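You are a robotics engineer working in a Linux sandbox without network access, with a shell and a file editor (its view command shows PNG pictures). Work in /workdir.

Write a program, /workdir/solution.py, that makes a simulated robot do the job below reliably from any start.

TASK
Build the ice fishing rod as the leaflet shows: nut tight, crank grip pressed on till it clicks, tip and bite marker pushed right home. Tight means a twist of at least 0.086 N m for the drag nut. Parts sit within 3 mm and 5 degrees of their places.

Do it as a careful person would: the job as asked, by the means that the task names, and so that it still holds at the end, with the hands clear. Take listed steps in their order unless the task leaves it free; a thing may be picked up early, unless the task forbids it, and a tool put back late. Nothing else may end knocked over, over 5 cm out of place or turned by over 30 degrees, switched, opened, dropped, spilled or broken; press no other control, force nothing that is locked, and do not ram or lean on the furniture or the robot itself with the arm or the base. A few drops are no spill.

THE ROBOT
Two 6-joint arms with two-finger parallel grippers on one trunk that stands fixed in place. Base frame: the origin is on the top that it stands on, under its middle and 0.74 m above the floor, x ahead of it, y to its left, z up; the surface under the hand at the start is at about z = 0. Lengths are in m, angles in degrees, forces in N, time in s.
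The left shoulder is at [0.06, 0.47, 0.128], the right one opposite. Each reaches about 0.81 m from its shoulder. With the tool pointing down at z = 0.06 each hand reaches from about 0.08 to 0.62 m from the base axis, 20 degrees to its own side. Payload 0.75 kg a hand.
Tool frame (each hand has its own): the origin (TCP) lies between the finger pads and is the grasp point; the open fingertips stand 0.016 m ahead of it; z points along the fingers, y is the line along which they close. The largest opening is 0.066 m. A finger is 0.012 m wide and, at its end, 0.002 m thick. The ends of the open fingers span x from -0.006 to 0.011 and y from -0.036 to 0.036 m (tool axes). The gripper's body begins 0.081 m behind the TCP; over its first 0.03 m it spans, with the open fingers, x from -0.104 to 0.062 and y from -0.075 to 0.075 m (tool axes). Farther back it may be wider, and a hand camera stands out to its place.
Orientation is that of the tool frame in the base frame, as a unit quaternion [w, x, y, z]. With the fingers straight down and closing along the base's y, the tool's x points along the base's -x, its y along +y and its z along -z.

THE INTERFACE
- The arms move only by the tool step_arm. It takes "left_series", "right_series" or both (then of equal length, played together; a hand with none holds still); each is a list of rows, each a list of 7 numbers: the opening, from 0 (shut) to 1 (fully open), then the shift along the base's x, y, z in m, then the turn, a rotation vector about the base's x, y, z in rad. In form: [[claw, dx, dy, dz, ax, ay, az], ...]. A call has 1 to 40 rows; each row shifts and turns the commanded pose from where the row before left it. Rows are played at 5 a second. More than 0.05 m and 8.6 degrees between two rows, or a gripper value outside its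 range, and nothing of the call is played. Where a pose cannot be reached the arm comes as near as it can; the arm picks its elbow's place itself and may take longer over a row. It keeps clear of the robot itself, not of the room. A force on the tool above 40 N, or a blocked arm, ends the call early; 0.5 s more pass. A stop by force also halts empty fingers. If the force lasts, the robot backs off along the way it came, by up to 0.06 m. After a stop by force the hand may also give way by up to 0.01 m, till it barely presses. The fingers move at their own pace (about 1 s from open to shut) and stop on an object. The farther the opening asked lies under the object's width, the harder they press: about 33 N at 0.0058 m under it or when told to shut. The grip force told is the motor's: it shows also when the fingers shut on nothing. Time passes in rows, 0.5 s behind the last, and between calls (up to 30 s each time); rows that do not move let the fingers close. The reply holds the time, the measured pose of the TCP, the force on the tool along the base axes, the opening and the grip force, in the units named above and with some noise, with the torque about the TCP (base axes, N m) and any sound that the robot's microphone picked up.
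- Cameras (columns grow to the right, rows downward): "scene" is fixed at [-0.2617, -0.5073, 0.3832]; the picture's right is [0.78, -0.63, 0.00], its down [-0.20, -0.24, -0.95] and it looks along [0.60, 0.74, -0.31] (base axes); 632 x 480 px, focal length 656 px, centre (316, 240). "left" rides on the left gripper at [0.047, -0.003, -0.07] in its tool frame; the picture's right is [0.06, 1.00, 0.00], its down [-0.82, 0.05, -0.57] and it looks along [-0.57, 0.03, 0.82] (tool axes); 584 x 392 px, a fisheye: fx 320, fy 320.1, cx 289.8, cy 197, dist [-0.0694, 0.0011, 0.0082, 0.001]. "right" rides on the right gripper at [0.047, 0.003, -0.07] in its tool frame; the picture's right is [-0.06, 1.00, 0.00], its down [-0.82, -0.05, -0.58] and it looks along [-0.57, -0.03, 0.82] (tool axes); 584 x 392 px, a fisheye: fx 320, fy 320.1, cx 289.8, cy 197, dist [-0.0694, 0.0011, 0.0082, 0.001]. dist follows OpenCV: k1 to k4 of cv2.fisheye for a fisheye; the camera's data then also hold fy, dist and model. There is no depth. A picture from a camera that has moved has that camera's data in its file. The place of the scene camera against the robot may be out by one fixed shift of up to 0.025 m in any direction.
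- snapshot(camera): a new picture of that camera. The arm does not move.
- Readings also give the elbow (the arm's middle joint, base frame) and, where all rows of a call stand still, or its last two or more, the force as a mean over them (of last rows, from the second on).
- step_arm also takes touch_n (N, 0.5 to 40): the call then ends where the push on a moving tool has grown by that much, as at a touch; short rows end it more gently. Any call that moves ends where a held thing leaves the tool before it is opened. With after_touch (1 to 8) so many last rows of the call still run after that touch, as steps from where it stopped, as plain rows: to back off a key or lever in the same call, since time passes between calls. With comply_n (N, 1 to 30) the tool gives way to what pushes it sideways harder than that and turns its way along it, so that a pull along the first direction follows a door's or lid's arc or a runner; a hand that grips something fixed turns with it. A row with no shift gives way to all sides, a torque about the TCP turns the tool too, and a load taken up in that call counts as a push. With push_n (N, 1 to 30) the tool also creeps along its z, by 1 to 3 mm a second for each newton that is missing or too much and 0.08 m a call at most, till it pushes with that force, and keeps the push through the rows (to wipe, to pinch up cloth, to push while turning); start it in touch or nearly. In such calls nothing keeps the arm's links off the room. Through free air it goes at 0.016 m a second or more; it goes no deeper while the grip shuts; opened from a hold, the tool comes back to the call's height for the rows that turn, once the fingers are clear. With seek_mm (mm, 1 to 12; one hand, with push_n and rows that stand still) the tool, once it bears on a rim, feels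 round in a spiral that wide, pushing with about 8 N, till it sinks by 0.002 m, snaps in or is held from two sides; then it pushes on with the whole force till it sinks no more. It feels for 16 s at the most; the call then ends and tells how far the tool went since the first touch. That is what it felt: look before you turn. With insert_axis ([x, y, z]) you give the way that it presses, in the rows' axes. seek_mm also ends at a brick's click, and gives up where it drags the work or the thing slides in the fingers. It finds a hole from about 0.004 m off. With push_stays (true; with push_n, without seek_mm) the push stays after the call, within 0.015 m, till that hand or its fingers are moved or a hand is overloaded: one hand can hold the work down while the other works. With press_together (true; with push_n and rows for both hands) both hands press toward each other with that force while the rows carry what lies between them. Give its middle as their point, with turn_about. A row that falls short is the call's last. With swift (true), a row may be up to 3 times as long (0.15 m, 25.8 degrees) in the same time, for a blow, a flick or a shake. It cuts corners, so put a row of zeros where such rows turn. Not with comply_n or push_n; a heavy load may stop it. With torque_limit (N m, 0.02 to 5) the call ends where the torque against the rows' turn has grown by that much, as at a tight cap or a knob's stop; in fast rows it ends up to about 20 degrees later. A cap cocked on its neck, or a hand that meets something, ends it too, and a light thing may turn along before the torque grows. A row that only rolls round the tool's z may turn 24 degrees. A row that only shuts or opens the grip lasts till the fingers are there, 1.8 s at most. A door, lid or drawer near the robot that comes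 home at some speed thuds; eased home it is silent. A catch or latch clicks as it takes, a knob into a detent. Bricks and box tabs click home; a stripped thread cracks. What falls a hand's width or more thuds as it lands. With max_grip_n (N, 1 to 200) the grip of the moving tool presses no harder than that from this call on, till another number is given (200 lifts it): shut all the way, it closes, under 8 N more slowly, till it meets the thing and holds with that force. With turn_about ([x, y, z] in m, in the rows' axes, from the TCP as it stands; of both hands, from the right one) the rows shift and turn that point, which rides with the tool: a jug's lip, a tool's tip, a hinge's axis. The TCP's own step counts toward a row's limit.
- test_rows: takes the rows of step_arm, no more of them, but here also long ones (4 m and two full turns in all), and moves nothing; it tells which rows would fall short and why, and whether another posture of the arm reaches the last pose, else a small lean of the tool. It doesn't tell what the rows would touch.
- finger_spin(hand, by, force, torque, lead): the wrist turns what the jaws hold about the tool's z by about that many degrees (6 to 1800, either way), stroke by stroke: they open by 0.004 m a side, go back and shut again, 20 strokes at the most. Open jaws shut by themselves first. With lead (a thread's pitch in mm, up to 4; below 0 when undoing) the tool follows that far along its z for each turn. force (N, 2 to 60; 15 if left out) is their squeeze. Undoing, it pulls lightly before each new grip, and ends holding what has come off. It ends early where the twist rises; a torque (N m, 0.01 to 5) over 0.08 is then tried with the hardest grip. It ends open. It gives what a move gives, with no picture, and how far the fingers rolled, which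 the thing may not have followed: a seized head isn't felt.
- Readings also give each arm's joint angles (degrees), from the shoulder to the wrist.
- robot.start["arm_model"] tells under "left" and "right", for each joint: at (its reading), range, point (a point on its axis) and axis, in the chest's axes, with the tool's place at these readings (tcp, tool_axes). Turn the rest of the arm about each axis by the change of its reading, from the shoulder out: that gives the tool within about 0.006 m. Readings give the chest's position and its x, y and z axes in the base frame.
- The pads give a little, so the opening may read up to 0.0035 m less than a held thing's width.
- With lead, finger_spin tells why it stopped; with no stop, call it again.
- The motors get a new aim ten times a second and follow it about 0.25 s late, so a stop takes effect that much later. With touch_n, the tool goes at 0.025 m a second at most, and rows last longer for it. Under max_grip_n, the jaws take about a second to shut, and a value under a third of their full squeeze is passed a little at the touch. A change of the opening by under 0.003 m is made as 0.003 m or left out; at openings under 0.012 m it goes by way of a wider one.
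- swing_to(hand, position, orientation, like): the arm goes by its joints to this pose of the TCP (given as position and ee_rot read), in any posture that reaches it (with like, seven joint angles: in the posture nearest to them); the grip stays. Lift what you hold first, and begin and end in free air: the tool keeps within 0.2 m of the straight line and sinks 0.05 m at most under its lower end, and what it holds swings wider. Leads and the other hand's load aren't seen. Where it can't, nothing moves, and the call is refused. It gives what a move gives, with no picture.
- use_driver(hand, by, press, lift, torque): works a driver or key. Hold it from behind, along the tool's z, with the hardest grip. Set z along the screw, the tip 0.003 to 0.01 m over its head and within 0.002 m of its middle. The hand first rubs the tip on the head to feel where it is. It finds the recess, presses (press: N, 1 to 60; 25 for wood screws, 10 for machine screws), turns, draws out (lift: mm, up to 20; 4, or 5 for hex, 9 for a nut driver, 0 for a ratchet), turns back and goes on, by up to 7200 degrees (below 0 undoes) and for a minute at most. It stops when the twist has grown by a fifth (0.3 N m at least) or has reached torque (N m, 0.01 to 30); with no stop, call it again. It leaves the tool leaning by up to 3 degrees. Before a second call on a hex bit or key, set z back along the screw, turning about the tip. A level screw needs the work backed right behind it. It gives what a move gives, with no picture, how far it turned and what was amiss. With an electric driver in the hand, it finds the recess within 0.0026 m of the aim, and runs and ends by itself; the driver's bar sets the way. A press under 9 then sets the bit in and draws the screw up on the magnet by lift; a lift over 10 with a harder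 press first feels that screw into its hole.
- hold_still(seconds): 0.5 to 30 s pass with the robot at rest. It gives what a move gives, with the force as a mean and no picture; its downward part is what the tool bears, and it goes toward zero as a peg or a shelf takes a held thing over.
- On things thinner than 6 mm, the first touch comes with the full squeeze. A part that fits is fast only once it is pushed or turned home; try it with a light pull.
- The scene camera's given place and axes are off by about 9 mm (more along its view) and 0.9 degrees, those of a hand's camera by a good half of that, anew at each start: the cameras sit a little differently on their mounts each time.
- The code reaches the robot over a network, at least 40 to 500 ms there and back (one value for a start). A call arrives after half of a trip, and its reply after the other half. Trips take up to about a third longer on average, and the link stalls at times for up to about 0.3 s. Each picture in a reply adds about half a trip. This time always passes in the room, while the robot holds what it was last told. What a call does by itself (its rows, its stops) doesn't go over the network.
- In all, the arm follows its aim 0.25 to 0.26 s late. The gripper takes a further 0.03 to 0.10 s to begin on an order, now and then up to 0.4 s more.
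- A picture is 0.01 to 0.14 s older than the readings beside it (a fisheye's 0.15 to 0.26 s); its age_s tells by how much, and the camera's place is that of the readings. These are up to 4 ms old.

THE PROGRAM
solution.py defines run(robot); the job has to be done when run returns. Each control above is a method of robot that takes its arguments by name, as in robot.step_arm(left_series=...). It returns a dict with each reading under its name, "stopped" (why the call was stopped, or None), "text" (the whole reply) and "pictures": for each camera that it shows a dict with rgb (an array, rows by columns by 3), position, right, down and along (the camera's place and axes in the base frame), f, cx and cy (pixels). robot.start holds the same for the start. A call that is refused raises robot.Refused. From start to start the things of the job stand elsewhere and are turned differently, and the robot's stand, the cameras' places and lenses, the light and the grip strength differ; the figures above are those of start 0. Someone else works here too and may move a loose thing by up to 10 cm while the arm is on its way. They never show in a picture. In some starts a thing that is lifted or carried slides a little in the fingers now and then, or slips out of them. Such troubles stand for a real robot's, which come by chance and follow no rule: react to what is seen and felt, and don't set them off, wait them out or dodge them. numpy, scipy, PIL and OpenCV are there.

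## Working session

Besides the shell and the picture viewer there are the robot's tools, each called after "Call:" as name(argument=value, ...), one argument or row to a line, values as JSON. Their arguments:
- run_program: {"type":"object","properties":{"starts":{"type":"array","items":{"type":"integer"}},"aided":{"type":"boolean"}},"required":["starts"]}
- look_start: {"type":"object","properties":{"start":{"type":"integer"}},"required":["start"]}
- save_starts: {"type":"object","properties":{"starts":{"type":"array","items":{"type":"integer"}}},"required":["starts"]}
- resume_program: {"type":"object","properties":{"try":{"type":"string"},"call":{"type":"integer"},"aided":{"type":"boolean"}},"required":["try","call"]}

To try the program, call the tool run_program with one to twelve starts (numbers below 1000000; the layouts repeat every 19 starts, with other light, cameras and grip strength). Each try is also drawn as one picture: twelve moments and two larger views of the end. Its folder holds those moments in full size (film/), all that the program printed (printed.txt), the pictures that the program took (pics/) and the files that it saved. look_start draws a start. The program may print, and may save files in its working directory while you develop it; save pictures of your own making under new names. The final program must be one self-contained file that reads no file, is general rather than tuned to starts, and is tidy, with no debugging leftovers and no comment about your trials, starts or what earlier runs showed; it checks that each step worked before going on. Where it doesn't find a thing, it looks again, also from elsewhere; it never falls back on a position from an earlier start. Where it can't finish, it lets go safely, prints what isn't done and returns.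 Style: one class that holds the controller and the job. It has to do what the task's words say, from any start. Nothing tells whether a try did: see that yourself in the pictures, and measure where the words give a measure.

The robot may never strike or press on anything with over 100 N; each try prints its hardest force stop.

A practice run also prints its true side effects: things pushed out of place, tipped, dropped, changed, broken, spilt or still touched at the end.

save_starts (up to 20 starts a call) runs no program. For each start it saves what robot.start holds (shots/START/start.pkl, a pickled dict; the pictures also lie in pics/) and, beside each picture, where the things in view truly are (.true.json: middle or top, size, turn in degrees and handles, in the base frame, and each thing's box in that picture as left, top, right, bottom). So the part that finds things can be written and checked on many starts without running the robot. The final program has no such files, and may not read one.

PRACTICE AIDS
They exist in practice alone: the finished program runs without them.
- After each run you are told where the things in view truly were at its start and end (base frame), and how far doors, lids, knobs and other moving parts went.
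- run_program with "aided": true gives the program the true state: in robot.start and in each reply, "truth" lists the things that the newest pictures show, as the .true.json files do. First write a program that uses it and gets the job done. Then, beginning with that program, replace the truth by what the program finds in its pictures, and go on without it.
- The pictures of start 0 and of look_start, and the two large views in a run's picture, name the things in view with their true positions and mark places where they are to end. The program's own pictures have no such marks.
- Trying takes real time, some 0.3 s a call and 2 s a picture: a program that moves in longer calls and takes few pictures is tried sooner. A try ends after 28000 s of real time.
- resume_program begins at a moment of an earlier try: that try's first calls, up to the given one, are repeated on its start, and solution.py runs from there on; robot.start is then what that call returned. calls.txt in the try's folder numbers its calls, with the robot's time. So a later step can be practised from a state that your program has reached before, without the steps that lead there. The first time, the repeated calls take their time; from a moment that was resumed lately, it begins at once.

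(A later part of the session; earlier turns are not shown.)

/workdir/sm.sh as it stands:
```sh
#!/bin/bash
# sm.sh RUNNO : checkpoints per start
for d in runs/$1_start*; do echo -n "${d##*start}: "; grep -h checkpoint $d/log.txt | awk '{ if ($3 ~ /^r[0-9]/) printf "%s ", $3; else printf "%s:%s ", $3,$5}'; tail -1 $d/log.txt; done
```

Call:
run_program(
  starts=[76,91,93,94,95,96,97,98],
  aided=true,
)

```text
start 76: the program ran to its end; ended at 574 s after 400 calls; force stops 3, the hardest at 47 N; side effects: none; picture: runs/061_start76/film.png
truly, at the start (base frame, m): rod handle middle [0.166, 0.079, 0.02], turned -108.0 degrees; cork washer middle [0.365, 0.205, 0.02], turned -79.0 degrees; red line spool middle [0.203, -0.164, 0.012], turned 157.0 degrees; brass washer middle [0.375, 0.151, 0.019], turned -79.0 degrees; yellow rod tip middle [0.371, -0.058, 0.02], turned -123.0 degrees; bite marker middle [0.339, -0.025, 0.02], turned -123.0 degrees; drag nut middle [0.229, 0.296, 0.007], turned -95.0 degrees; crank grip middle [0.335, 0.43, 0.006], turned 140.0 degrees; tip rest middle [0.36, -0.033, 0.011], turned -123.0 degrees; leaflet middle [0.567, 0.046, 0.133], turned -88.0 degrees; parts board middle [0.362, 0.219, 0.012], turned -79.0 degrees
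truly, at the end (base frame, m): rod handle middle [0.262, 0.04, 0.02], turned -110.0 degrees; cork washer middle [0.25, 0.01, 0.01], turned -1.0 degrees; red line spool middle [0.223, 0.215, 0.012], turned -65.0 degrees; brass washer middle [0.222, 0.212, 0.015], turned 120.0 degrees; yellow rod tip middle [0.371, -0.058, 0.02], turned -123.0 degrees; bite marker middle [0.339, -0.025, 0.02], turned -123.0 degrees; drag nut middle [0.229, 0.296, 0.007], turned -95.0 degrees; crank grip middle [0.335, 0.43, 0.006], turned 140.0 degrees; parts board middle [0.361, 0.22, 0.012], turned -79.0 degrees; ice fishing lure middle [0.58, -0.45, 0.006], turned -88.0 degrees; woolly hat middle [0.571, 0.598, 0.093], turned -75.0 degrees; ice fishing lure middle [0.62, -0.37, 0.006], turned -101.0 degrees
Mishap: the handle is not where it was
Mishap: not found: handle
Mishap: the handle is not where it was
Mishap: the handle is not where it was
Mishap: stopped in row 6 (left hand): the force on the tool passed its limit at 47 N (the readings
Mishap: stopped in row 6 (left hand): the force on the tool passed its limit at 44 N (the readings
Mishap: stopped in row 5 (left hand): the force on the tool passed its limit at 46 N (the readings
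Not done: brass washer, drag nut, crank grip, tip, bite marker

start 91: the program ran to its end; ended at 1025 s after 733 calls; force stops 0; side effects: none; picture: runs/061_start91/film.png
truly, at the start (base frame, m): rod handle middle [0.16, 0.128, 0.02], turned 101.0 degrees; cork washer middle [0.393, 0.293, 0.02], turned -94.0 degrees; red line spool middle [0.305, 0.159, 0.012], turned 83.0 degrees; brass washer middle [0.389, 0.238, 0.019], turned -94.0 degrees; yellow rod tip middle [0.485, -0.102, 0.02], turned -90.0 degrees; bite marker middle [0.441, -0.091, 0.02], turned -90.0 degrees; drag nut middle [0.435, 0.092, 0.007], turned -150.0 degrees; crank grip middle [0.346, 0.361, 0.006], turned 4.0 degrees; tip rest middle [0.463, -0.087, 0.011], turned -90.0 degrees; parts board middle [0.394, 0.308, 0.012], turned -94.0 degrees; leaflet middle [0.643, 0.05, 0.133], turned -91.0 degrees
truly, at the end (base frame, m): rod handle middle [0.215, 0.031, 0.02], turned -94.0 degrees; red line spool middle [0.212, -0.002, 0.023], turned 19.0 degrees; brass washer middle [0.214, -0.001, 0.026], turned -149.0 degrees; yellow rod tip middle [0.202, -0.155, 0.013], turned -94.0 degrees; bite marker middle [0.194, -0.265, 0.011], turned -94.0 degrees; drag nut middle [0.213, -0.002, 0.034], turned -43.0 degrees; crank grip middle [0.233, 0.005, 0.038], turned 156.0 degrees; parts board middle [0.393, 0.308, 0.012], turned -95.0 degrees; woolly hat middle [0.621, 0.548, 0.093], turned -75.0 degrees
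The rod is built.

start 93: the program ran to its end; ended at 1373 s after 853 calls; force stops 0; side effects: none; picture: runs/061_start93/film.png
truly, at the start (base frame, m): rod handle middle [0.269, -0.153, 0.02], turned -88.0 degrees; cork washer middle [0.421, 0.128, 0.02], turned -86.0 degrees; red line spool middle [0.039, -0.169, 0.012], turned -95.0 degrees; brass washer middle [0.425, 0.073, 0.019], turned -86.0 degrees; yellow rod tip middle [0.451, -0.097, 0.02], turned -96.0 degrees; bite marker middle [0.408, -0.081, 0.02], turned -96.0 degrees; drag nut middle [0.28, 0.175, 0.007], turned -132.0 degrees; crank grip middle [0.395, 0.292, 0.006], turned 176.0 degrees; parts board middle [0.42, 0.143, 0.012], turned -86.0 degrees; tip rest middle [0.43, -0.079, 0.011], turned -96.0 degrees; leaflet middle [0.621, -0.131, 0.133], turned -85.0 degrees
truly, at the end (base frame, m): rod handle middle [0.22, 0.031, 0.02], turned -90.0 degrees; red line spool middle [0.22, -0.001, 0.023], turned -17.0 degrees; brass washer middle [0.22, -0.001, 0.026], turned -92.0 degrees; yellow rod tip middle [0.22, -0.155, 0.013], turned -90.0 degrees; bite marker middle [0.22, -0.266, 0.011], turned -90.0 degrees; drag nut middle [0.22, -0.002, 0.034], turned 151.0 degrees; crank grip middle [0.242, -0.008, 0.038], turned 0.0 degrees; parts board middle [0.42, 0.143, 0.012], turned -86.0 degrees; woolly hat middle [0.621, 0.448, 0.093], turned -75.0 degrees
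The rod is built.

start 94: the program ran to its end; ended at 1505 s after 1150 calls; force stops 0; side effects: none; picture: runs/061_start94/film.png
truly, at the start (base frame, m): rod handle middle [0.201, 0.13, 0.02], turned 10.0 degrees; cork washer middle [0.368, 0.29, 0.02], turned -100.0 degrees; red line spool middle [0.2, -0.135, 0.012], turned -71.0 degrees; brass washer middle [0.359, 0.236, 0.019], turned -100.0 degrees; yellow rod tip middle [0.455, 0.027, 0.02], turned -71.0 degrees; bite marker middle [0.41, 0.024, 0.02], turned -71.0 degrees; drag nut middle [0.454, 0.287, 0.007], turned -26.0 degrees; crank grip middle [0.493, 0.392, 0.006], turned -29.0 degrees; parts board middle [0.371, 0.305, 0.012], turned -100.0 degrees; tip rest middle [0.429, 0.034, 0.011], turned -71.0 degrees; leaflet middle [0.628, 0.072, 0.133], turned -85.0 degrees; woolly hat middle [0.621, 0.598, 0.093], turned -75.0 degrees
truly, at the end (base frame, m): rod handle middle [0.231, 0.023, 0.02], turned -91.0 degrees; red line spool middle [0.23, -0.009, 0.023], turned -17.0 degrees; brass washer middle [0.23, -0.009, 0.026], turned -92.0 degrees; yellow rod tip middle [0.227, -0.163, 0.013], turned -91.0 degrees; bite marker middle [0.224, -0.274, 0.011], turned -91.0 degrees; drag nut middle [0.23, -0.01, 0.034], turned 68.0 degrees; crank grip middle [0.252, -0.016, 0.038], turned 10.0 degrees; parts board middle [0.371, 0.305, 0.012], turned -100.0 degrees; woolly hat middle [0.621, 0.598, 0.093], turned -75.0 degrees; ice fishing lure middle [0.63, -0.45, 0.006], turned -88.0 degrees
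Mishap: the fingers did not close on the cork washer
Mishap: the cork washer is not seen on the spindle
Mishap: not found: cork washer
Mishap: not found: cork washer
Mishap: the fingers did not close on the cork washer
The rod is built.

start 95: the program ran to its end; ended at 1524 s after 898 calls; force stops 0; side effects: none; picture: runs/061_start95/film.png
truly, at the start (base frame, m): rod handle middle [0.166, 0.079, 0.02], turned -108.0 degrees; cork washer middle [0.364, 0.205, 0.02], turned -79.0 degrees; red line spool middle [0.203, -0.164, 0.012], turned 157.0 degrees; brass washer middle [0.375, 0.151, 0.019], turned -79.0 degrees; yellow rod tip middle [0.371, -0.058, 0.02], turned -123.0 degrees; bite marker middle [0.339, -0.025, 0.02], turned -123.0 degrees; drag nut middle [0.229, 0.296, 0.007], turned -95.0 degrees; crank grip middle [0.335, 0.43, 0.006], turned 140.0 degrees; tip rest middle [0.36, -0.033, 0.011], turned -123.0 degrees; parts board middle [0.362, 0.22, 0.012], turned -79.0 degrees; leaflet middle [0.567, 0.046, 0.133], turned -88.0 degrees; woolly hat middle [0.57, 0.598, 0.093], turned -75.0 degrees
truly, at the end (base frame, m): rod handle middle [0.222, 0.039, 0.02], turned -89.0 degrees; red line spool middle [0.223, 0.006, 0.023], turned -16.0 degrees; brass washer middle [0.223, 0.006, 0.026], turned -31.0 degrees; yellow rod tip middle [0.224, -0.147, 0.013], turned -89.0 degrees; bite marker middle [0.226, -0.258, 0.011], turned -89.0 degrees; drag nut middle [0.222, 0.006, 0.034], turned -132.0 degrees; crank grip middle [0.244, 0.0, 0.038], turned -39.0 degrees; parts board middle [0.361, 0.221, 0.012], turned -80.0 degrees; woolly hat middle [0.57, 0.598, 0.093], turned -75.0 degrees; ice fishing lure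 middle [0.58, -0.45, 0.006], turned -88.0 degrees; ice fishing lure middle [0.62, -0.37, 0.006], turned -101.0 degrees
The rod is built.

start 96: the program ran to its end; ended at 1155 s after 871 calls; force stops 0; side effects: none; picture: runs/061_start96/film.png
truly, at the start (base frame, m): rod handle middle [0.242, 0.128, 0.02], turned -72.0 degrees; cork washer middle [0.39, 0.199, 0.02], turned -85.0 degrees; red line spool middle [0.203, -0.101, 0.012], turned -161.0 degrees; brass washer middle [0.395, 0.144, 0.019], turned -85.0 degrees; yellow rod tip middle [0.364, -0.133, 0.02], turned -90.0 degrees; bite marker middle [0.32, -0.122, 0.02], turned -90.0 degrees; drag nut middle [0.285, 0.288, 0.007], turned 32.0 degrees; crank grip middle [0.165, 0.341, 0.006], turned 77.0 degrees; parts board middle [0.389, 0.214, 0.012], turned -85.0 degrees; leaflet middle [0.549, 0.165, 0.133], turned -88.0 degrees; tip rest middle [0.342, -0.118, 0.011], turned -90.0 degrees; woolly hat middle [0.571, 0.548, 0.093], turned -75.0 degrees
truly, at the end (base frame, m): rod handle middle [0.223, 0.065, 0.02], turned -87.0 degrees; red line spool middle [0.224, 0.033, 0.023], turned 1.0 degrees; brass washer middle [0.224, 0.033, 0.026], turned 139.0 degrees; yellow rod tip middle [0.231, -0.121, 0.013], turned -87.0 degrees; bite marker middle [0.237, -0.232, 0.011], turned -87.0 degrees; drag nut middle [0.224, 0.032, 0.034], turned -38.0 degrees; crank grip middle [0.246, 0.033, 0.038], turned -4.0 degrees; parts board middle [0.389, 0.214, 0.012], turned -85.0 degrees; woolly hat middle [0.571, 0.548, 0.093], turned -75.0 degrees; tip rest middle [0.343, -0.117, 0.011], turned -90.0 degrees; ice fishing lure middle [0.58, -0.5, 0.006], turned -88.0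 degrees; leaflet middle [0.549, 0.165, 0.133], turned -88.0 degrees; ice fishing lure middle [0.62, -0.42, 0.006], turned -101.0 degrees
Mishap: the spool's pin is not seen
Mishap: the crank grip has not clicked
The rod is built.

start 97: the program ran to its end; ended at 1412 s after 1027 calls; force stops 1, the hardest at 50 N; side effects: none; picture: runs/061_start97/film.png
truly, at the start (base frame, m): rod handle middle [0.177, 0.248, 0.02], turned -58.0 degrees; cork washer middle [0.359, 0.381, 0.02], turned -91.0 degrees; red line spool middle [0.127, 0.008, 0.012], turned 159.0 degrees; brass washer middle [0.358, 0.326, 0.019], turned -91.0 degrees; yellow rod tip middle [0.338, -0.002, 0.02], turned -70.0 degrees; bite marker middle [0.293, -0.007, 0.02], turned -70.0 degrees; drag nut middle [0.388, 0.452, 0.015], turned 111.0 degrees; crank grip middle [0.311, 0.487, 0.006], turned 168.0 degrees; ice fishing lure middle [0.58, -0.4, 0.006], turned -88.0 degrees; parts board middle [0.359, 0.396, 0.012], turned -91.0 degrees; ice fishing lure middle [0.62, -0.32, 0.006], turned -101.0 degrees; leaflet middle [0.558, 0.168, 0.133], turned -99.0 degrees; cloudberry jar middle [0.63, -0.72, 0.053], turned -127.0 degrees; woolly hat middle [0.57, 0.648, 0.093], turned -75.0 degrees
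truly, at the end (base frame, m): rod handle middle [0.203, 0.0, 0.02], turned -87.0 degrees; red line spool middle [0.205, -0.033, 0.023], turned -175.0 degrees; brass washer middle [0.205, -0.033, 0.026], turned -14.0 degrees; yellow rod tip middle [0.215, -0.186, 0.013], turned -86.0 degrees; bite marker middle [0.221, -0.297, 0.011], turned -87.0 degrees; drag nut middle [0.205, -0.033, 0.034], turned 135.0 degrees; crank grip middle [0.182, -0.035, 0.038], turned 171.0 degrees; parts board middle [0.358, 0.397, 0.012], turned -91.0 degrees; ice fishing lure middle [0.58, -0.4, 0.006], turned -88.0 degrees; leaflet middle [0.558, 0.168, 0.133], turned -99.0 degrees; woolly hat middle [0.57, 0.648, 0.093], turned -75.0 degrees; ice fishing lure middle [0.62, -0.32, 0.006], turned -101.0 degrees
The rod is built.

start 98: the program ran to its end; ended at 1351 s after 1007 calls; force stops 0; side effects: none; picture: runs/061_start98/film.png
truly, at the start (base frame, m): rod handle middle [0.177, 0.062, 0.02], turned -116.0 degrees; cork washer middle [0.32, 0.135, 0.02], turned -90.0 degrees; red line spool middle [0.125, -0.239, 0.012], turned -177.0 degrees; brass washer middle [0.32, 0.08, 0.019], turned -90.0 degrees; yellow rod tip middle [0.281, -0.23, 0.02], turned -126.0 degrees; bite marker middle [0.252, -0.195, 0.02], turned -126.0 degrees; drag nut middle [0.394, 0.202, 0.007], turned -44.0 degrees; crank grip middle [0.282, 0.222, 0.01], turned -165.0 degrees; parts board middle [0.32, 0.15, 0.012], turned -90.0 degrees; leaflet middle [0.518, -0.079, 0.133], turned -87.0 degrees; tip rest middle [0.272, -0.204, 0.011], turned -126.0 degrees; woolly hat middle [0.521, 0.448, 0.093], turned -75.0 degrees
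truly, at the end (base frame, m): rod handle middle [0.192, 0.025, 0.02], turned -105.0 degrees; red line spool middle [0.183, -0.007, 0.023], turned -96.0 degrees; brass washer middle [0.183, -0.007, 0.026], turned -2.0 degrees; yellow rod tip middle [0.143, -0.155, 0.013], turned -105.0 degrees; bite marker middle [0.114, -0.262, 0.011], turned -105.0 degrees; drag nut middle [0.183, -0.007, 0.034], turned 47.0 degrees; crank grip middle [0.181, -0.03, 0.038], turned -85.0 degrees; tip rest middle [0.272, -0.204, 0.011], turned -126.0 degrees; parts board middle [0.32, 0.15, 0.012], turned -90.0 degrees; ice fishing lure middle [0.53, -0.6, 0.006], turned -88.0 degrees; ice fishing lure middle [0.57, -0.52, 0.006], turned -101.0 degrees
The rod is built.
```

```bash
cd /workdir && ls && cat mk.sh && wc -l src/*.py && ./sm.sh 061 | head -80
```

```text
__pycache__
an1.py
an2.py
ba.py
ba_finger.py
col.py
col2.py
cover.py
cr.py
crop.py
dev.py
devv.py
ed.py
err.py
err2.py
exp
fl.py
hole.py
hole2.py
kin0.py
ld.py
lg.sh
lib0.py
lint.py
m2.py
mk.sh
mont.py
mst.py
mst2.py
mv.py
nuty.py
pics
pin.py
res.sh
rp.py
runs
seam.py
sh.py
sh2.py
shots
shp.py
shp2.py
sm.sh
solution.py
src
src_ctx10
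src_ctx5
src_ctx6
src_ctx7
src_ctx8
src_ctx9
src_pre_tidy
srch.py
start0
stats.py
t1.py
t2.py
t_det.py
t_in.py
tab.py
trk.py
trk2.py
tum.py
wdir.py
#!/bin/bash
# mk.sh [experiment file]: builds solution.py
cd /workdir
cat src/geo.py src/eng.py src/pal.py src/fit.py src/fing.py src/kin.py src/parts.py src/ctl.py src/job.py > solution.py
if [ -n "$1" ]; then cat src/wrap.py "$1" >> solution.py; fi
python -m py_compile solution.py && wc -l solution.py
   116 src/arm0.py
   442 src/ctl.py
   140 src/eng.py
    40 src/fing.py
   121 src/fit.py
    81 src/geo.py
   821 src/job.py
    59 src/kin.py
    17 src/pal.py
   284 src/parts.py
    95 src/wrap.py
  2216 total
76: handle:35 r75 cork:91 r134 spool:150 r179 r239 r296 r354 r373 r380 r387 r394 calls 400 pictures 81 t 573.7 cpu 42
91: handle:45 r70 cork:86 r109 spool:125 r146 brass:182 nut:388 r457 crank:488 r552 tip:612 r672 marker:732 calls 733 pictures 107 t 1025.2 cpu 38
93: handle:42 r66 cork:143 r171 spool:187 r219 brass:235 r258 nut:427 r454 crank:589 r610 tip:714 r753 marker:852 calls 853 pictures 139 t 1372.7 cpu 50
94: handle:35 r61 r112 r229 r298 r361 r399 cork:470 r501 spool:517 brass:574 nut:776 crank:874 r914 tip:1015 r1050 marker:1149 calls 1150 pictures 189 t 1505.2 cpu 90
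95: handle:40 r64 cork:155 r195 spool:211 r241 brass:274 nut:516 crank:606 r652 tip:755 r791 marker:897 calls 898 pictures 129 t 1524.2 cpu 45
96: handle:41 r76 cork:92 r130 spool:146 r182 brass:198 nut:428 r483 r528 r559 crank:599 r667 tip:735 r763 marker:870 calls 871 pictures 124 t 1154.7 cpu 41
97: handle:34 r61 cork:163 r205 spool:221 r247 brass:263 r287 nut:632 r683 crank:724 r773 tip:902 r924 marker:1026 calls 1027 pictures 151 t 1412.1 cpu 55
98: handle:47 r68 cork:154 r199 spool:215 r241 brass:351 r377 nut:540 r604 crank:728 r766 tip:858 r902 marker:1006 calls 1007 pictures 159 t 1350.7 cpu 53
```

```bash
cd /workdir && cat src/job.py
```

```text
    # ------------------------------------------------------------ picking up

    def lies_flat(self, part):
        """Whether a part is a washer that is off its peg, or may be."""
        return len(part.levels) == 3 and (part.touched or carry(part.frame, part.middle)[2] < part.levels[:2].mean())

    def grasps(self, part):
        """Tool poses that would grip a loose part, each with what speaks against it, the plainest first."""
        found, frame, spot, yaws = [], part.frame, part.grip_spot, SPINS
        depth = FINGER_END - spot[2] if self.lies_flat(part) else part.grip_depth
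        sides = (0, 10, -10, 20, -20, 30, -30) if part.lying else (0,)
        if part is self.handle or part is self.parts['crank']:
            yaws = yaw_of(part, frame) + np.array([0, np.pi])
        elif part.lying:
            yaws = [yaw_of(part, frame)]
        for yaw in yaws:
            for lean in (0, 8, -8, 16, -16, 24, -24) if part is not self.parts['nut'] else (0,):
                for side in sides:
                    tool = pointing(carry(frame, spot), yaw, lean * DEG, side * DEG)
                    cost = abs(lean) / 12 + abs(side) / 25 + part.lying * abs(yaw - yaws[0]) / 4
                    found.append((cost, tool @ offset(-part.grip_aside, 0, -depth)))
        return sorted(found, key=lambda entry: entry[0])

    def plan_grasp(self, part, arms, grasps, suits=lambda arm, hold: 0):
        """The best arm and tool pose among the grasps; suits tells what speaks against a hold, or None."""
        best, shape = None, hand_shape(min(part.width + 14 * MM, OPENING))
        for arm in arms:
            pieces = self.obstacles(arm, part)
            for cost, tool in grasps:
                if best and cost > best[0]:
                    break
                strain = self.ease(arm, tool, shape, pieces)
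                if strain is not None:
                    cost += strain + 0.15 * angle_between(tool, arm.frame) + 0.3 * arm.parked
                    later = suits(arm, inverse(tool) @ part.frame) if not best or cost < best[0] else None
                    if later is not None and (not best or cost + later < best[0]):
                        best = cost + later, arm, tool
        if best is None:
            raise RuntimeError(f'no grasp for the {part.title} is within reach')
        return best[1:]

    def strayed(self, part, frame, limit):
        """Whether a part has turned out to be elsewhere than at that frame, or to point another way."""
        miss = difference(part.frame, frame, part.middle)
        return np.linalg.norm(miss[:3]) > limit or np.linalg.norm(miss[3:]) > 25 * DEG

    def opening_round(self, arm, tool, part):
        """The widest opening round a part that keeps the fingers off its neighbours, as far as any does."""
        widths, pieces = np.minimum(part.width + np.array([14, 10, 7, 5]) * MM, OPENING), self.pieces(arm, part)
        gaps = [min(distance_to(pieces, carry(tool, hand_shape(width).points)), MM) for width in widths]
        return widths[np.argmax(gaps + 0.1 * widths)]

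    def approach(self, part, plan):
        """Bring open fingers round a part, by a plan that gives an arm and a tool pose. Return the arm."""
        if part.frame is None:
            self.survey([part])
        for _ in range(6):
            arm, tool = plan()
            above = tool @ offset(z=-0.05) if tool[2, 2] < -0.8 else pointing(tool[:3, 3], heading(tool[:3, 0]))
            self.travel(arm, self.raised(arm, above))
            hold = inverse(tool) @ part.frame
            self.find(arm, part)
            if self.view.arm is not arm or self.strayed(part, tool @ hold, 0.025):
                continue
            again, tool = plan()
            if again is not arm:
                continue
            hold = inverse(tool) @ part.frame
            arm.grip = min(part.width + 14 * MM, OPENING)
            (self.move if tool[:3, 0] @ arm.frame[:3, 0] > 0.8 else self.travel)(arm, tool @ offset(z=-0.035))
            self.look(arm)
            if not self.track(part) or self.strayed(part, tool @ hold, 0.015):
                continue
            tool = part.frame @ inverse(hold)
            arm.grip = self.opening_round(arm, tool, part)
            self.move(arm, tool @ offset(z=-part.grip_above), within=MM)
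            self.look(arm)
            self.track(part)
            if self.strayed(part, tool @ hold, 0.006):
                continue
            tool = part.frame @ inverse(hold)
            if self.lies_flat(part):
                self.move(arm, offset(z=2 * MM) @ tool, within=0.6 * MM)
                self.advance(arm, offset(z=-2 * MM) @ tool, -UP, 1.5 * MM)
            else:
                self.move(arm, tool, within=0.6 * MM, step=0.006)
            return arm
        raise RuntimeError(f'the {part.title} did not stay where it was seen')

    def has(self, arm, part):
        """Whether the shut fingers stand as far apart as that part would keep them."""
        return -6 * MM < arm.width - part.width < (12 if part.fallen else 3) * MM

    def grip(self, arm, part):
        self.jaws(arm, 0)
        part.touched, part.missed = True, []
        if not self.has(arm, part):
            raise RuntimeError(f'the fingers did not close on the {part.title}')
        arm.holds, part.hitches = part, 0
        self.attach(part, arm, self.where(part), (1, 0.4, 1), (1.5, 3, 2))
        part.frame[1, 3] -= carry(part.frame, part.grip_spot)[1]

    def pick(self, part, plan):
        """Pick a loose part up, unless a hand has it already, and see how it lies in the hand. Return the arm."""
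        if part.carrier is not None:
            return part.carrier
        arm = self.approach(part, plan)
        self.grip(arm, part)
        self.move(arm, offset(z=0.03) @ arm.frame, step=0.008)
        if not self.has(arm, part):
            raise RuntimeError(f'the {part.title} has slipped out')
        self.look(arm)
        self.track(part)
        return arm

    def put_down(self, arm, place):
        """Lay the held part down at that frame."""
        part, tool = arm.holds, place @ inverse(arm.holds.frame)
        tool = offset(z=max(-carry(tool, (0, 0, FINGER_END))[2], 0)) @ tool
        self.travel(arm, offset(z=0.03) @ tool)
        self.move(arm, offset(z=-0.7 * MM) @ tool, step=0.006, free=False)
        self.set_down(part, self.where(part), 4 * MM, 4 * DEG)
        self.let_go(arm, rise=0.05)
        self.find(arm, part)

    def free_spots(self, arm, part):
        """Spots on the table within an arm's easy reach, each with the room round it."""
        pieces, side = self.obstacles(arm, part), np.sign(arm.shoulder[1])
        spots = [np.array([x, side * y + 0.03 * (1 - side), part.levels.min()])
                 for x in (0.13, 0.18, 0.23, 0.28) for y in (0.08, 0.14, 0.2, 0.26, 0.32)]
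        return [(spot, gap) for spot in spots for gap in [distance_to(pieces, spot[None], limit=0.06)] if gap > 0.03]

    def plan_place(self, arm, part, rotation, *holds):
        """The best free place for a part, turned like that but for its yaw, that the hand can reach in all these holds.

        Return the cost and the frame, or None.
        """
        pieces, options = self.obstacles(arm, part), []
        shapes = [hand_shape(min(part.width + 8 * MM, OPENING), carry(hold, part.skin)) for hold in holds]
        for spot, gap in self.free_spots(arm, part):
            for yaw in SPINS[::2]:
                place = pose(rot_z(yaw) @ rotation)
                place = offset(*(spot - carry(place, part.middle))[:2], -foot_of(part, place)) @ place
                strains = [self.ease(arm, offset(z=2 * MM) @ place @ inverse(hold), shape, pieces)
                           for hold, shape in zip(holds, shapes)]
                if None not in strains:
                    options.append((np.mean(strains) + (0.06 - gap) / 0.02, place))
        return min(options, key=lambda entry: entry[0], default=None)

    def put_aside(self, arm):
        """Lay the held part down wherever there is room for it."""
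        part = arm.holds
        best = self.plan_place(arm, part, resting(part, UP, 0)[:3, :3], part.frame)
        if best is None:
            raise RuntimeError(f'there is no room to lay the {part.title} down')
        self.put_down(arm, best[1])

    def let_go(self, arm, room=8 * MM, rise=0.03):
        """Open the fingers till they press on nothing, and draw them back."""
        for _ in range(3):
            self.jaws(arm, arm.width + room)
            if self.reply[arm.name + '_gripper_force'] < 5:
                break
        arm.holds = None
        self.move(arm, arm.frame @ offset(z=-rise), step=0.01)

    # ------------------------------------------------------------ the handle's place

    def rate_place(self, frame, things, fixtures, least_gap=0.008):
        """What speaks against a frame of the handle: both hands are to reach it, and the whole rod needs room."""
        (x, y), yaw = frame[:2, 3], yaw_of(self.handle, frame)
        reach = max(np.hypot(*((x, y) - arm.shoulder[:2])) for arm in self.arms)
        gap = min(distance_to(things, carry(frame, self.handle.skin[::3]), limit=0.025),
                  distance_to(fixtures, carry(frame, LANE)))
        askew = abs(wrap(yaw + 90 * DEG))
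        cost = np.hypot(x - 0.22, y) / 0.05 + max(reach - 0.53, 0) / 0.01 + askew / (25 * DEG) - gap / 0.006
        return cost if gap > least_gap else cost + 20

    def lay_out_handle(self, handle):
        """Put the handle where the rod can be built, unless it lies about as well already."""
        if handle.frame is None:
            self.survey([handle])
        fixtures = self.fixtures()
        things = self.pieces(handle) + fixtures
        lasting = self.pieces(handle, *(part for part in self.parts.values() if part.touched)) + fixtures
        if handle.carrier is None and self.rate_place(handle.frame, lasting, fixtures, 0) < self.place_limit:
            return
        places = [pose(rot_z(yaw * DEG), (x, y, 0)) for x in np.arange(0.18, 0.31, 0.015)
                  for y in np.arange(-0.06, 0.1, 0.015) for yaw in range(-110, -69, 10)]
        costs = [self.rate_place(frame, things, fixtures) for frame in places]
        cost, place = min(costs), places[np.argmin(costs)]
        shape = hand_shape(handle.width + 8 * MM)

        def suits(arm, hold):
            return self.ease(arm, place @ inverse(hold), shape, self.obstacles(arm, handle))

        if handle.carrier or self.rate_place(handle.frame, things, fixtures) > cost + 0.7:
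            arm = self.pick(handle, lambda: self.plan_grasp(handle, self.arms, self.grasps(handle), suits))
            self.put_down(arm, place)
        self.place_limit = cost + 3

    # ------------------------------------------------------------ fitting a part

    def plan_spin(self, arm, hold, target, width, spins=SPINS):
        """The best turn about its own axis for a held part to reach a target: the cost and the tool pose, or None."""
        shape, pieces, best = hand_shape(width), self.obstacles(arm, arm.holds), None
        for spin in spins:
            tool = target @ pose(rot_z(spin)) @ inverse(hold)
            strain = self.ease(arm, tool, shape, pieces) if tool[2, 2] < -0.5 else None
            if strain is not None and (best is None or strain + 3 * (1 + tool[2, 2]) < best[0]):
                best = strain + 3 * (1 + tool[2, 2]), tool
        return best

    def place_of(self, part):
        return self.where(part.base) @ part.seat

    def plan_fetch(self, part, grasps, arms):
        """The best arm and grasp that let a part reach its place."""
        def suits(arm, hold):
            best = self.plan_spin(arm, hold, self.place_of(part), part.width + 6 * MM, SPINS[::2])
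            return best and best[0]

        return self.plan_grasp(part, arms, grasps(part), suits)

    def fetch(self, part, grasps, arms):
        return self.pick(part, lambda: self.plan_fetch(part, grasps, arms))

    def before_mouth(self, arm, back):
        """The tool pose that holds a part so far before its mouth."""
        part = arm.holds
        best = self.plan_spin(arm, part.frame, self.place_of(part), part.width + 6 * MM)
        if best is None:
            raise RuntimeError(f'the {part.title} cannot be brought to its place as it is held')
        return offset(*((part.depth + back) * self.place_of(part)[:3, 2])) @ best[1]

    def tool_for(self, arm, target):
        """The tool pose that brings the held part's end and axis to the target, with the least turn."""
        held = self.where(arm.holds)
        return pose(swing(held[:3, 2], target[:3, 2]) @ held[:3, :3], target[:3, 3]) @ inverse(arm.holds.frame)

    def mouth_of(self, part, shift):
        """The frame of a part's mouth, shifted. The thin tip's height is that of a rod that lies level."""
        mouth = self.where(part.base) @ part.mouth
        return offset(*shift) @ (offset(z=ROD_AXIS[2, 3] - mouth[2, 3]) @ mouth if part.base.lying else mouth)

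    def line_up(self, arm, shift):
        """Bring the held part to just before its mouth, by sight of both."""
        part, base = arm.holds, arm.holds.base
        for _ in range(4):
            self.look(arm)
            if not (self.has(arm, part) and self.track(part)):
                raise RuntimeError(f'the {part.title} is not seen in the hand')
            if not any([self.track(thing) for thing in (base.carrier, base) if thing is not None]):
                raise RuntimeError(f'the {base.title} is not where it was')
            goal = self.tool_for(arm, self.mouth_of(part, shift) @ offset(z=3 * MM))
            miss = np.linalg.norm(difference(goal, arm.frame, part.frame[:3, 3])[:3])
            self.move(arm, goal, 0.5 * MM, step=0.01)
            if miss < 3 * MM:
                return

    def shake(self, arm, way, size):
        """Rub to and fro across the way in, keeping the push."""
        across = unit(np.cross(way, arm.frame[:3, 3] - arm.shoulder))
        for side in (across, np.cross(way, across)):
            shifts = [offset(*(side * size * share)) for share in (0.5, 1, 0.5, 0, -0.5, -1, -0.5, 0)]
            self.follow(arm, [backward(arm.shoulder, shift @ arm.frame) for shift in shifts], free=False)

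    def enter(self, arm, short, shift):
        """Try to bring the held part to that much short of its seat. Tell whether it has gone in.

        Where it catches it is rubbed about, but not on the springy tip, which would only follow.
        """
        part = arm.holds
        self.line_up(arm, shift)
        mouth = self.mouth_of(part, shift)
        goal, way = self.tool_for(arm, mouth @ offset(z=short - part.depth)), -mouth[:3, 2]
        try:
            for size in (0,) if part.base.lying else (0, 2 * MM, 2.5 * MM, 3 * MM):
                if size:
                    self.shake(arm, way, size)
                if self.advance(arm, goal, way) < part.spare:
                    return True
        except RuntimeError:
            if 'left the tool' in self.reply['text']:
< truncated lines 286-512 >
...          if clear > 0.15:
                    spool.frame = spool.frame @ pose(rot_z(angle))
                    return
        raise RuntimeError("the spool's pin is not seen")

    def crank_grasp(self, frame):
        """The tool pose that takes the lying crank grip aslant from its closed end, so that it can be stood up."""
        crank = self.parts['crank']
        return pointing(carry(frame, crank.grip_spot), yaw_of(crank, frame), 47 * DEG) @ offset(-4.5 * MM, 0, -13 * MM)

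    def lay_out_crank(self, target):
        """Lay the crank grip down where, and turned so that, a hand can take it aslant and bring it to the target."""
        crank, shape, places = self.parts['crank'], hand_shape(27 * MM), []
        for arm in self.arms:
            frame = resting(crank, np.zeros(3), 0)
            fitting = self.plan_spin(arm, inverse(self.crank_grasp(frame)) @ frame, target, crank.width + 6 * MM)
            pieces = self.obstacles(arm, crank)
            for spot, gap in self.free_spots(arm, crank) if fitting else ():
                for yaw in SPINS[::2]:
                    frame = resting(crank, spot, yaw)
                    strain = self.ease(arm, self.crank_grasp(frame), shape, pieces)
                    if strain is not None:
                        places.append((fitting[0] + strain - gap / 0.06, frame))
        places = [frame for _, frame in sorted(places, key=lambda entry: entry[0])]

        def cost_of(arm, hold, count=12):
            pieces = self.obstacles(arm, crank)
            for rank, place in enumerate(places[:count]):
                strain = self.ease(arm, place @ inverse(hold), shape, pieces)
                if strain is not None:
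                    yield strain + 0.1 * rank, place

        def suits(arm, hold):
            return min((cost for cost, _ in cost_of(arm, hold)), default=None)

        arm = self.pick(crank, lambda: self.plan_grasp(crank, self.arms, self.grasps(crank), suits))
        options = list(cost_of(arm, crank.frame, 100))
        if not options:
            raise RuntimeError('the crank grip cannot be laid out as it is held')
        self.put_down(arm, min(options, key=lambda entry: entry[0])[1])

    def fit_crank(self, crank):
        """Stand the crank grip on the spool's pin and press it down till it clicks."""
        if not self.mounted(crank):
            if crank.carrier is None:
                self.find_pin(self.right)
            if crank.carrier is None or crank.frame[2, 2] > -0.35:
                self.lay_out_crank(self.place_of(crank))
            arm = self.fetch(crank, lambda part: [(0, self.crank_grasp(part.frame))], self.arms)
            self.travel(arm, self.before_mouth(arm, 0.02))
            self.loosen(self.handle, (2, 2, 0), (0, 0, 2))
            self.clicked = False
            self.feed(arm, 2.5 * MM)
            self.leave_on(arm)
            self.find(arm, self.handle)
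            if not self.track(crank):
                raise RuntimeError('the crank grip is not seen on its pin')
        if not self.clicked:
            self.press_down(self.view.arm, crank)

    def press_down(self, arm, crank):
        """Press on the crank grip's top with both fingertips, harder and harder, till it clicks."""
        top = carry(self.where(crank), (0, 0, CRANK_LENGTH))
        tools = [pointing(top, yaw) @ BY_THE_TIPS for yaw in SPINS]
        tool, arm.grip = self.easiest(arm, tools, 20 * MM, crank)[0], 20 * MM
        self.travel(arm, offset(z=0.015) @ tool)
        self.find(arm, self.handle)
        if not self.track(crank):
            raise RuntimeError('the crank grip is not seen on its pin')
        tool = offset(*(carry(self.where(crank), (0, 0, CRANK_LENGTH)) - top)) @ tool
        self.jaws(arm, 3.5 * MM)
        for leeway in np.linspace(1, 2, 5) * MM:
            self.move(arm, offset(z=2.5 * MM) @ tool, 0.6 * MM)
            self.advance(arm, offset(z=-2 * MM) @ tool, -UP, 1.5 * MM)
            if np.linalg.norm((arm.frame - tool)[:2, 3]) < leeway:
                break
            self.move(arm, offset(z=3 * MM) @ arm.frame, free=False)
        touch = arm.told
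        for force in range(20, 80, 7):
            enough = self.clicked or self.reply[arm.name + '_force'][2] > 33
            if enough or not self.command(self.pushing(arm, touch, -force * UP)):
                break
        self.centre(arm)
        self.move(arm, offset(z=0.02) @ arm.frame, free=False)
        if not self.clicked:
            raise RuntimeError('the crank grip has not clicked')

    # ------------------------------------------------------------ the tip and the marker

    def sight_tip(self, arm):
        """Look at the tip's thin end from above."""
        tip = self.parts['tip']
        end = self.where(tip) @ offset(z=TIP_LENGTH)
        self.travel(arm, pointing(end[:3, 3], heading(end[:3, 2])) @ offset(-0.03, 0.025, -0.04))
        self.look(arm)
        self.loosen(tip, (0, 0, 0), (0.5, 0.5, 0.5))
        if not self.track(tip):
            raise RuntimeError('the tip is not where it was')

    def squeeze(self, force):
        """Push with that force with the right hand, and against it with the left one."""
        self.command({**self.pushing(self.right, self.right.told, force),
                      **self.pushing(self.left, self.left.told, -force)})

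    def push_home(self, part):
        """Push the part in the right hand against the handle in the left one. Tell whether it stopped at its seat."""
        way, seat = -self.place_of(part)[:3, 2], self.place_of(part)[:3, 3] - self.left.frame[:3, 3]
        left, start = np.inf, self.left.frame
        for force in (6, 11, 16, 16, 16, 16, 16, 16):
            self.squeeze(force * way)
            before, left = left, (self.left.frame[:3, 3] + seat - self.where(part)[:3, 3]) @ way
            if left < -6 * MM or force > 15 and before - left < 0.4 * MM:
                break
        self.squeeze(0 * way)
        self.handle.frame = offset(*(self.left.frame - start)[:2, 3]) @ self.handle.frame
        return -6 * MM < left < 3 * MM

    def push_on(self, part):
        """Push the tip into the socket, or the marker onto the tip, while the left hand holds the handle."""
        arm, home = self.right, False
        if self.mounted(part):
            self.hold_handle()
            self.regrip(arm, part)
            home = self.push_home(part)
            if not home:
                self.back_out(arm)
        else:
            self.fetch(part, self.grasps, [arm])
            self.travel(arm, self.raised(arm, self.before_mouth(arm, 0.045)))
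            self.hold_handle()
        if not home:
            if part.base.lying:
                self.sight_tip(arm)
            self.travel(arm, self.before_mouth(arm, 0.013))
            self.feed(arm, finish=self.push_home)
        self.leave_on(arm)
        self.release_handle()
        if not self.mounted(part) or (inverse(part.seat) @ part.frame)[2, 3] > 2.5 * MM:
            raise RuntimeError(f'the {part.title} is not home')

    def regrip(self, arm, part):
        """Take hold of the tip or the marker where it sits on the rod."""
        arm.grip = part.width + 14 * MM
        for height in (0.03, 0.012, 0):
            frame = self.where(part)
            tool = pointing(carry(frame, part.grip_spot), heading(frame[:3, 2]))
            tool = tool @ offset(-part.grip_aside, 0, -part.grip_depth - height)
            (self.travel if height > 0.02 else self.move)(arm, tool)
            self.move(arm, tool, 0.7 * MM)
            self.look(arm)
            self.track(part.base)
            self.track(part)
        self.grip(arm, part)

    # ------------------------------------------------------------ after a mishap

    def caught(self, part):
        """Whether a held part is so far in, or so near a level mouth, that lifting it might lift the rod."""
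        if part is self.handle or not self.known(part.base):
            return False
        mouth = self.where(part.base) @ part.mouth
        *aside, before = carry(inverse(mouth), self.where(part)[:3, 3])
        return np.hypot(*aside) < 0.01 and before < (-2 * MM if mouth[2, 2] > 0.5 else 0.015)

    def look_for(self, part):
        """Look from above for a loose part that may have moved. Return the arm that is best placed for it."""
        def handiest():
            return min(self.arms, key=lambda arm: np.linalg.norm(part.frame[:3, 3] - arm.shoulder) + 0.03 * arm.parked)

        if part.frame is None:
            self.survey([part])
        arm = handiest()
        self.park(self.other(arm))
        self.travel(arm, self.view_poses(arm, carry(part.frame, part.middle), 0.115)[0])
        self.loosen(part, (5, 5, 0), (0, 0, 5))
        self.find(arm, part)
        return handiest()

    def stands(self, part):
        """Find a part that has fallen, and tell from close by whether it is the right way up."""
        arm = self.look_for(part)
        for tool in self.view_poses(arm, carry(part.frame, part.middle), 0.09, 25 * DEG)[:2]:
            self.travel(arm, tool)
            self.look(arm)
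            if self.search(part) and not tumbled(part, part.frame):
                break
        return not tumbled(part, part.frame)

    def turn_up(self, part):
        """Roll a tumbled part a quarter turn: take it aslant, and lay it down with the hand aslant the other way."""
        def aslant(yaw, slant):
            tilts = (0, slant) if part is self.handle else (slant, 0)
            depth = 13 * MM if part is self.parts['nut'] else 9 * MM
            return pointing(carry(part.frame, part.grip_spot), yaw, *tilts) @ offset(-PAD_MIDDLE, 0, -depth)

        def grasps():
            along = heading(part.frame[:3, 0 if part is self.handle else 2])
            yaws = SPINS[::2] if part.frame[2, 2] < -0.9 else (along, along + np.pi)
            return [(0, aslant(yaw, slant)) for slant in SLANTS for yaw in yaws]

        def release(arm, hold):
            tilts = {np.arccos((aslant(0, slant) @ hold)[2, 2]): slant for slant in SLANTS}
            steady = [tilt for tilt in tilts if tilt < 55 * DEG or np.abs(part.rolls - tilt).min() < 20 * DEG]
            tilt = min(steady or tilts)
            frame = aslant(0, tilts[tilt]) @ hold
            holds = [inverse(aslant(0, slant)) @ frame for slant in SLANTS[:2]] if tumbled(part, frame) else [hold]
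            best = self.plan_place(arm, part, frame[:3, :3], *holds)
            return (best[0] + tilt / (15 * DEG), best[1]) if best else (None, None)

        def suits(arm, hold):
            return release(arm, hold)[0]

        arm = self.pick(part, lambda: self.plan_grasp(part, self.arms, grasps(), suits))
        _, place = release(arm, part.frame)
        if place is None:
            raise RuntimeError(f'there is no room to turn the {part.title} over')
        self.put_down(arm, place)
        arm.grip = OPENING

    def set_upright(self, part):
        for tries in range(7):
            doubtful = part.carrier is None and not (tries and tumbled(part, part.frame))
            if doubtful and self.stands(part):
                return
            self.turn_up(part)
        raise RuntimeError(f'the {part.title} does not come to rest the right way up')

    def keep_off_reel(self, part):
        """Find a slim part that has fallen; where it has come to lie on the reel, lay it on the table."""
        if part.carrier is not None or self.stands(part) and foot_of(part, part.frame) > 16 * MM:
            self.put_aside(self.pick(part, lambda: self.plan_grasp(part, self.arms, self.grasps(part))))

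    def back_off(self):
        """After a mishap, free the handle and rise. A part that has given trouble before is laid down."""
        self.read(self.robot.hold_still(seconds=1.0))
        self.bend_elbows(13)
        for arm in (self.right, self.left):
            part = arm.holds
            if part is not None and part.carrier is None:
                self.release_handle()
            elif part is not None and (not self.has(arm, part) or self.caught(part)):
                self.set_down(part, self.where(part), 0.03, 1.0)
                arm.holds, part.fallen = None, True
            if arm.holds is None and not arm.grip:
                self.jaws(arm, arm.width + 8 * MM)
            self.move(arm, self.raised(arm, arm.frame), step=0.01, free=False)
        for arm in self.arms:
            if arm.holds is None:
                arm.grip = OPENING
            elif arm.holds.hitches and not arm.holds.fallen:
                self.put_aside(arm)
            else:
                arm.holds.hitches = 1

    def take_stock(self):
        """After a mishap, look for the handle and for what has left the fingers."""
        for part in self.parts.values():
            if part.fallen and (part is self.handle or not self.mounted(part)):
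                (self.keep_off_reel if part.lying else self.set_upright)(part)
            elif part is self.handle and part.carrier is None:
                self.look_for(part)
            part.fallen = False

    # ------------------------------------------------------------ the job

    def attempt(self, step, *arguments):
        """Try a step till it works. Tell whether it did."""
        for _ in range(ATTEMPTS):
            try:
                if self.mishap:
                    self.back_off()
                step(*arguments)
            except (RuntimeError, ValueError, self.robot.Refused) as mishap:
                self.mishap = mishap
                print('Mishap:', mishap)
            else:
                self.mishap = None
                return True
        return False

    def take_step(self, step, part):
        """Take one step, with the handle in a good place and nothing else in the hands."""
        if self.mishap:
            self.take_stock()
        if not any(arm.holds is part for arm in self.arms):
            self.lay_out_handle(self.handle)
        step(part)

    def clear_hands(self):
        for arm in self.arms:
            if arm.holds:
                self.put_aside(arm)
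            self.park(arm)

    def build(self):
        """Take the leaflet's steps in their order, then clear the hands and tell what is left undone."""
        steps = {'handle': self.lay_out_handle, 'cork': self.slip_on, 'spool': self.slip_on, 'brass': self.slip_on,
                 'nut': self.fit_nut, 'crank': self.fit_crank, 'tip': self.push_on, 'marker': self.push_on}
        undone = list(steps)
        self.attempt(self.bend_elbows, 28)
        self.attempt(self.survey, list(self.parts.values()))
        while undone and self.attempt(self.take_step, steps[undone[0]], self.parts[undone[0]]):
            undone.pop(0)
        if not self.attempt(self.clear_hands):
            print('The hands could not be cleared.')
        print('Not done: ' + ', '.join(self.parts[name].title for name in undone) if undone else 'The rod is built.')


def run(robot):
    RodBuilder(robot).build()
```

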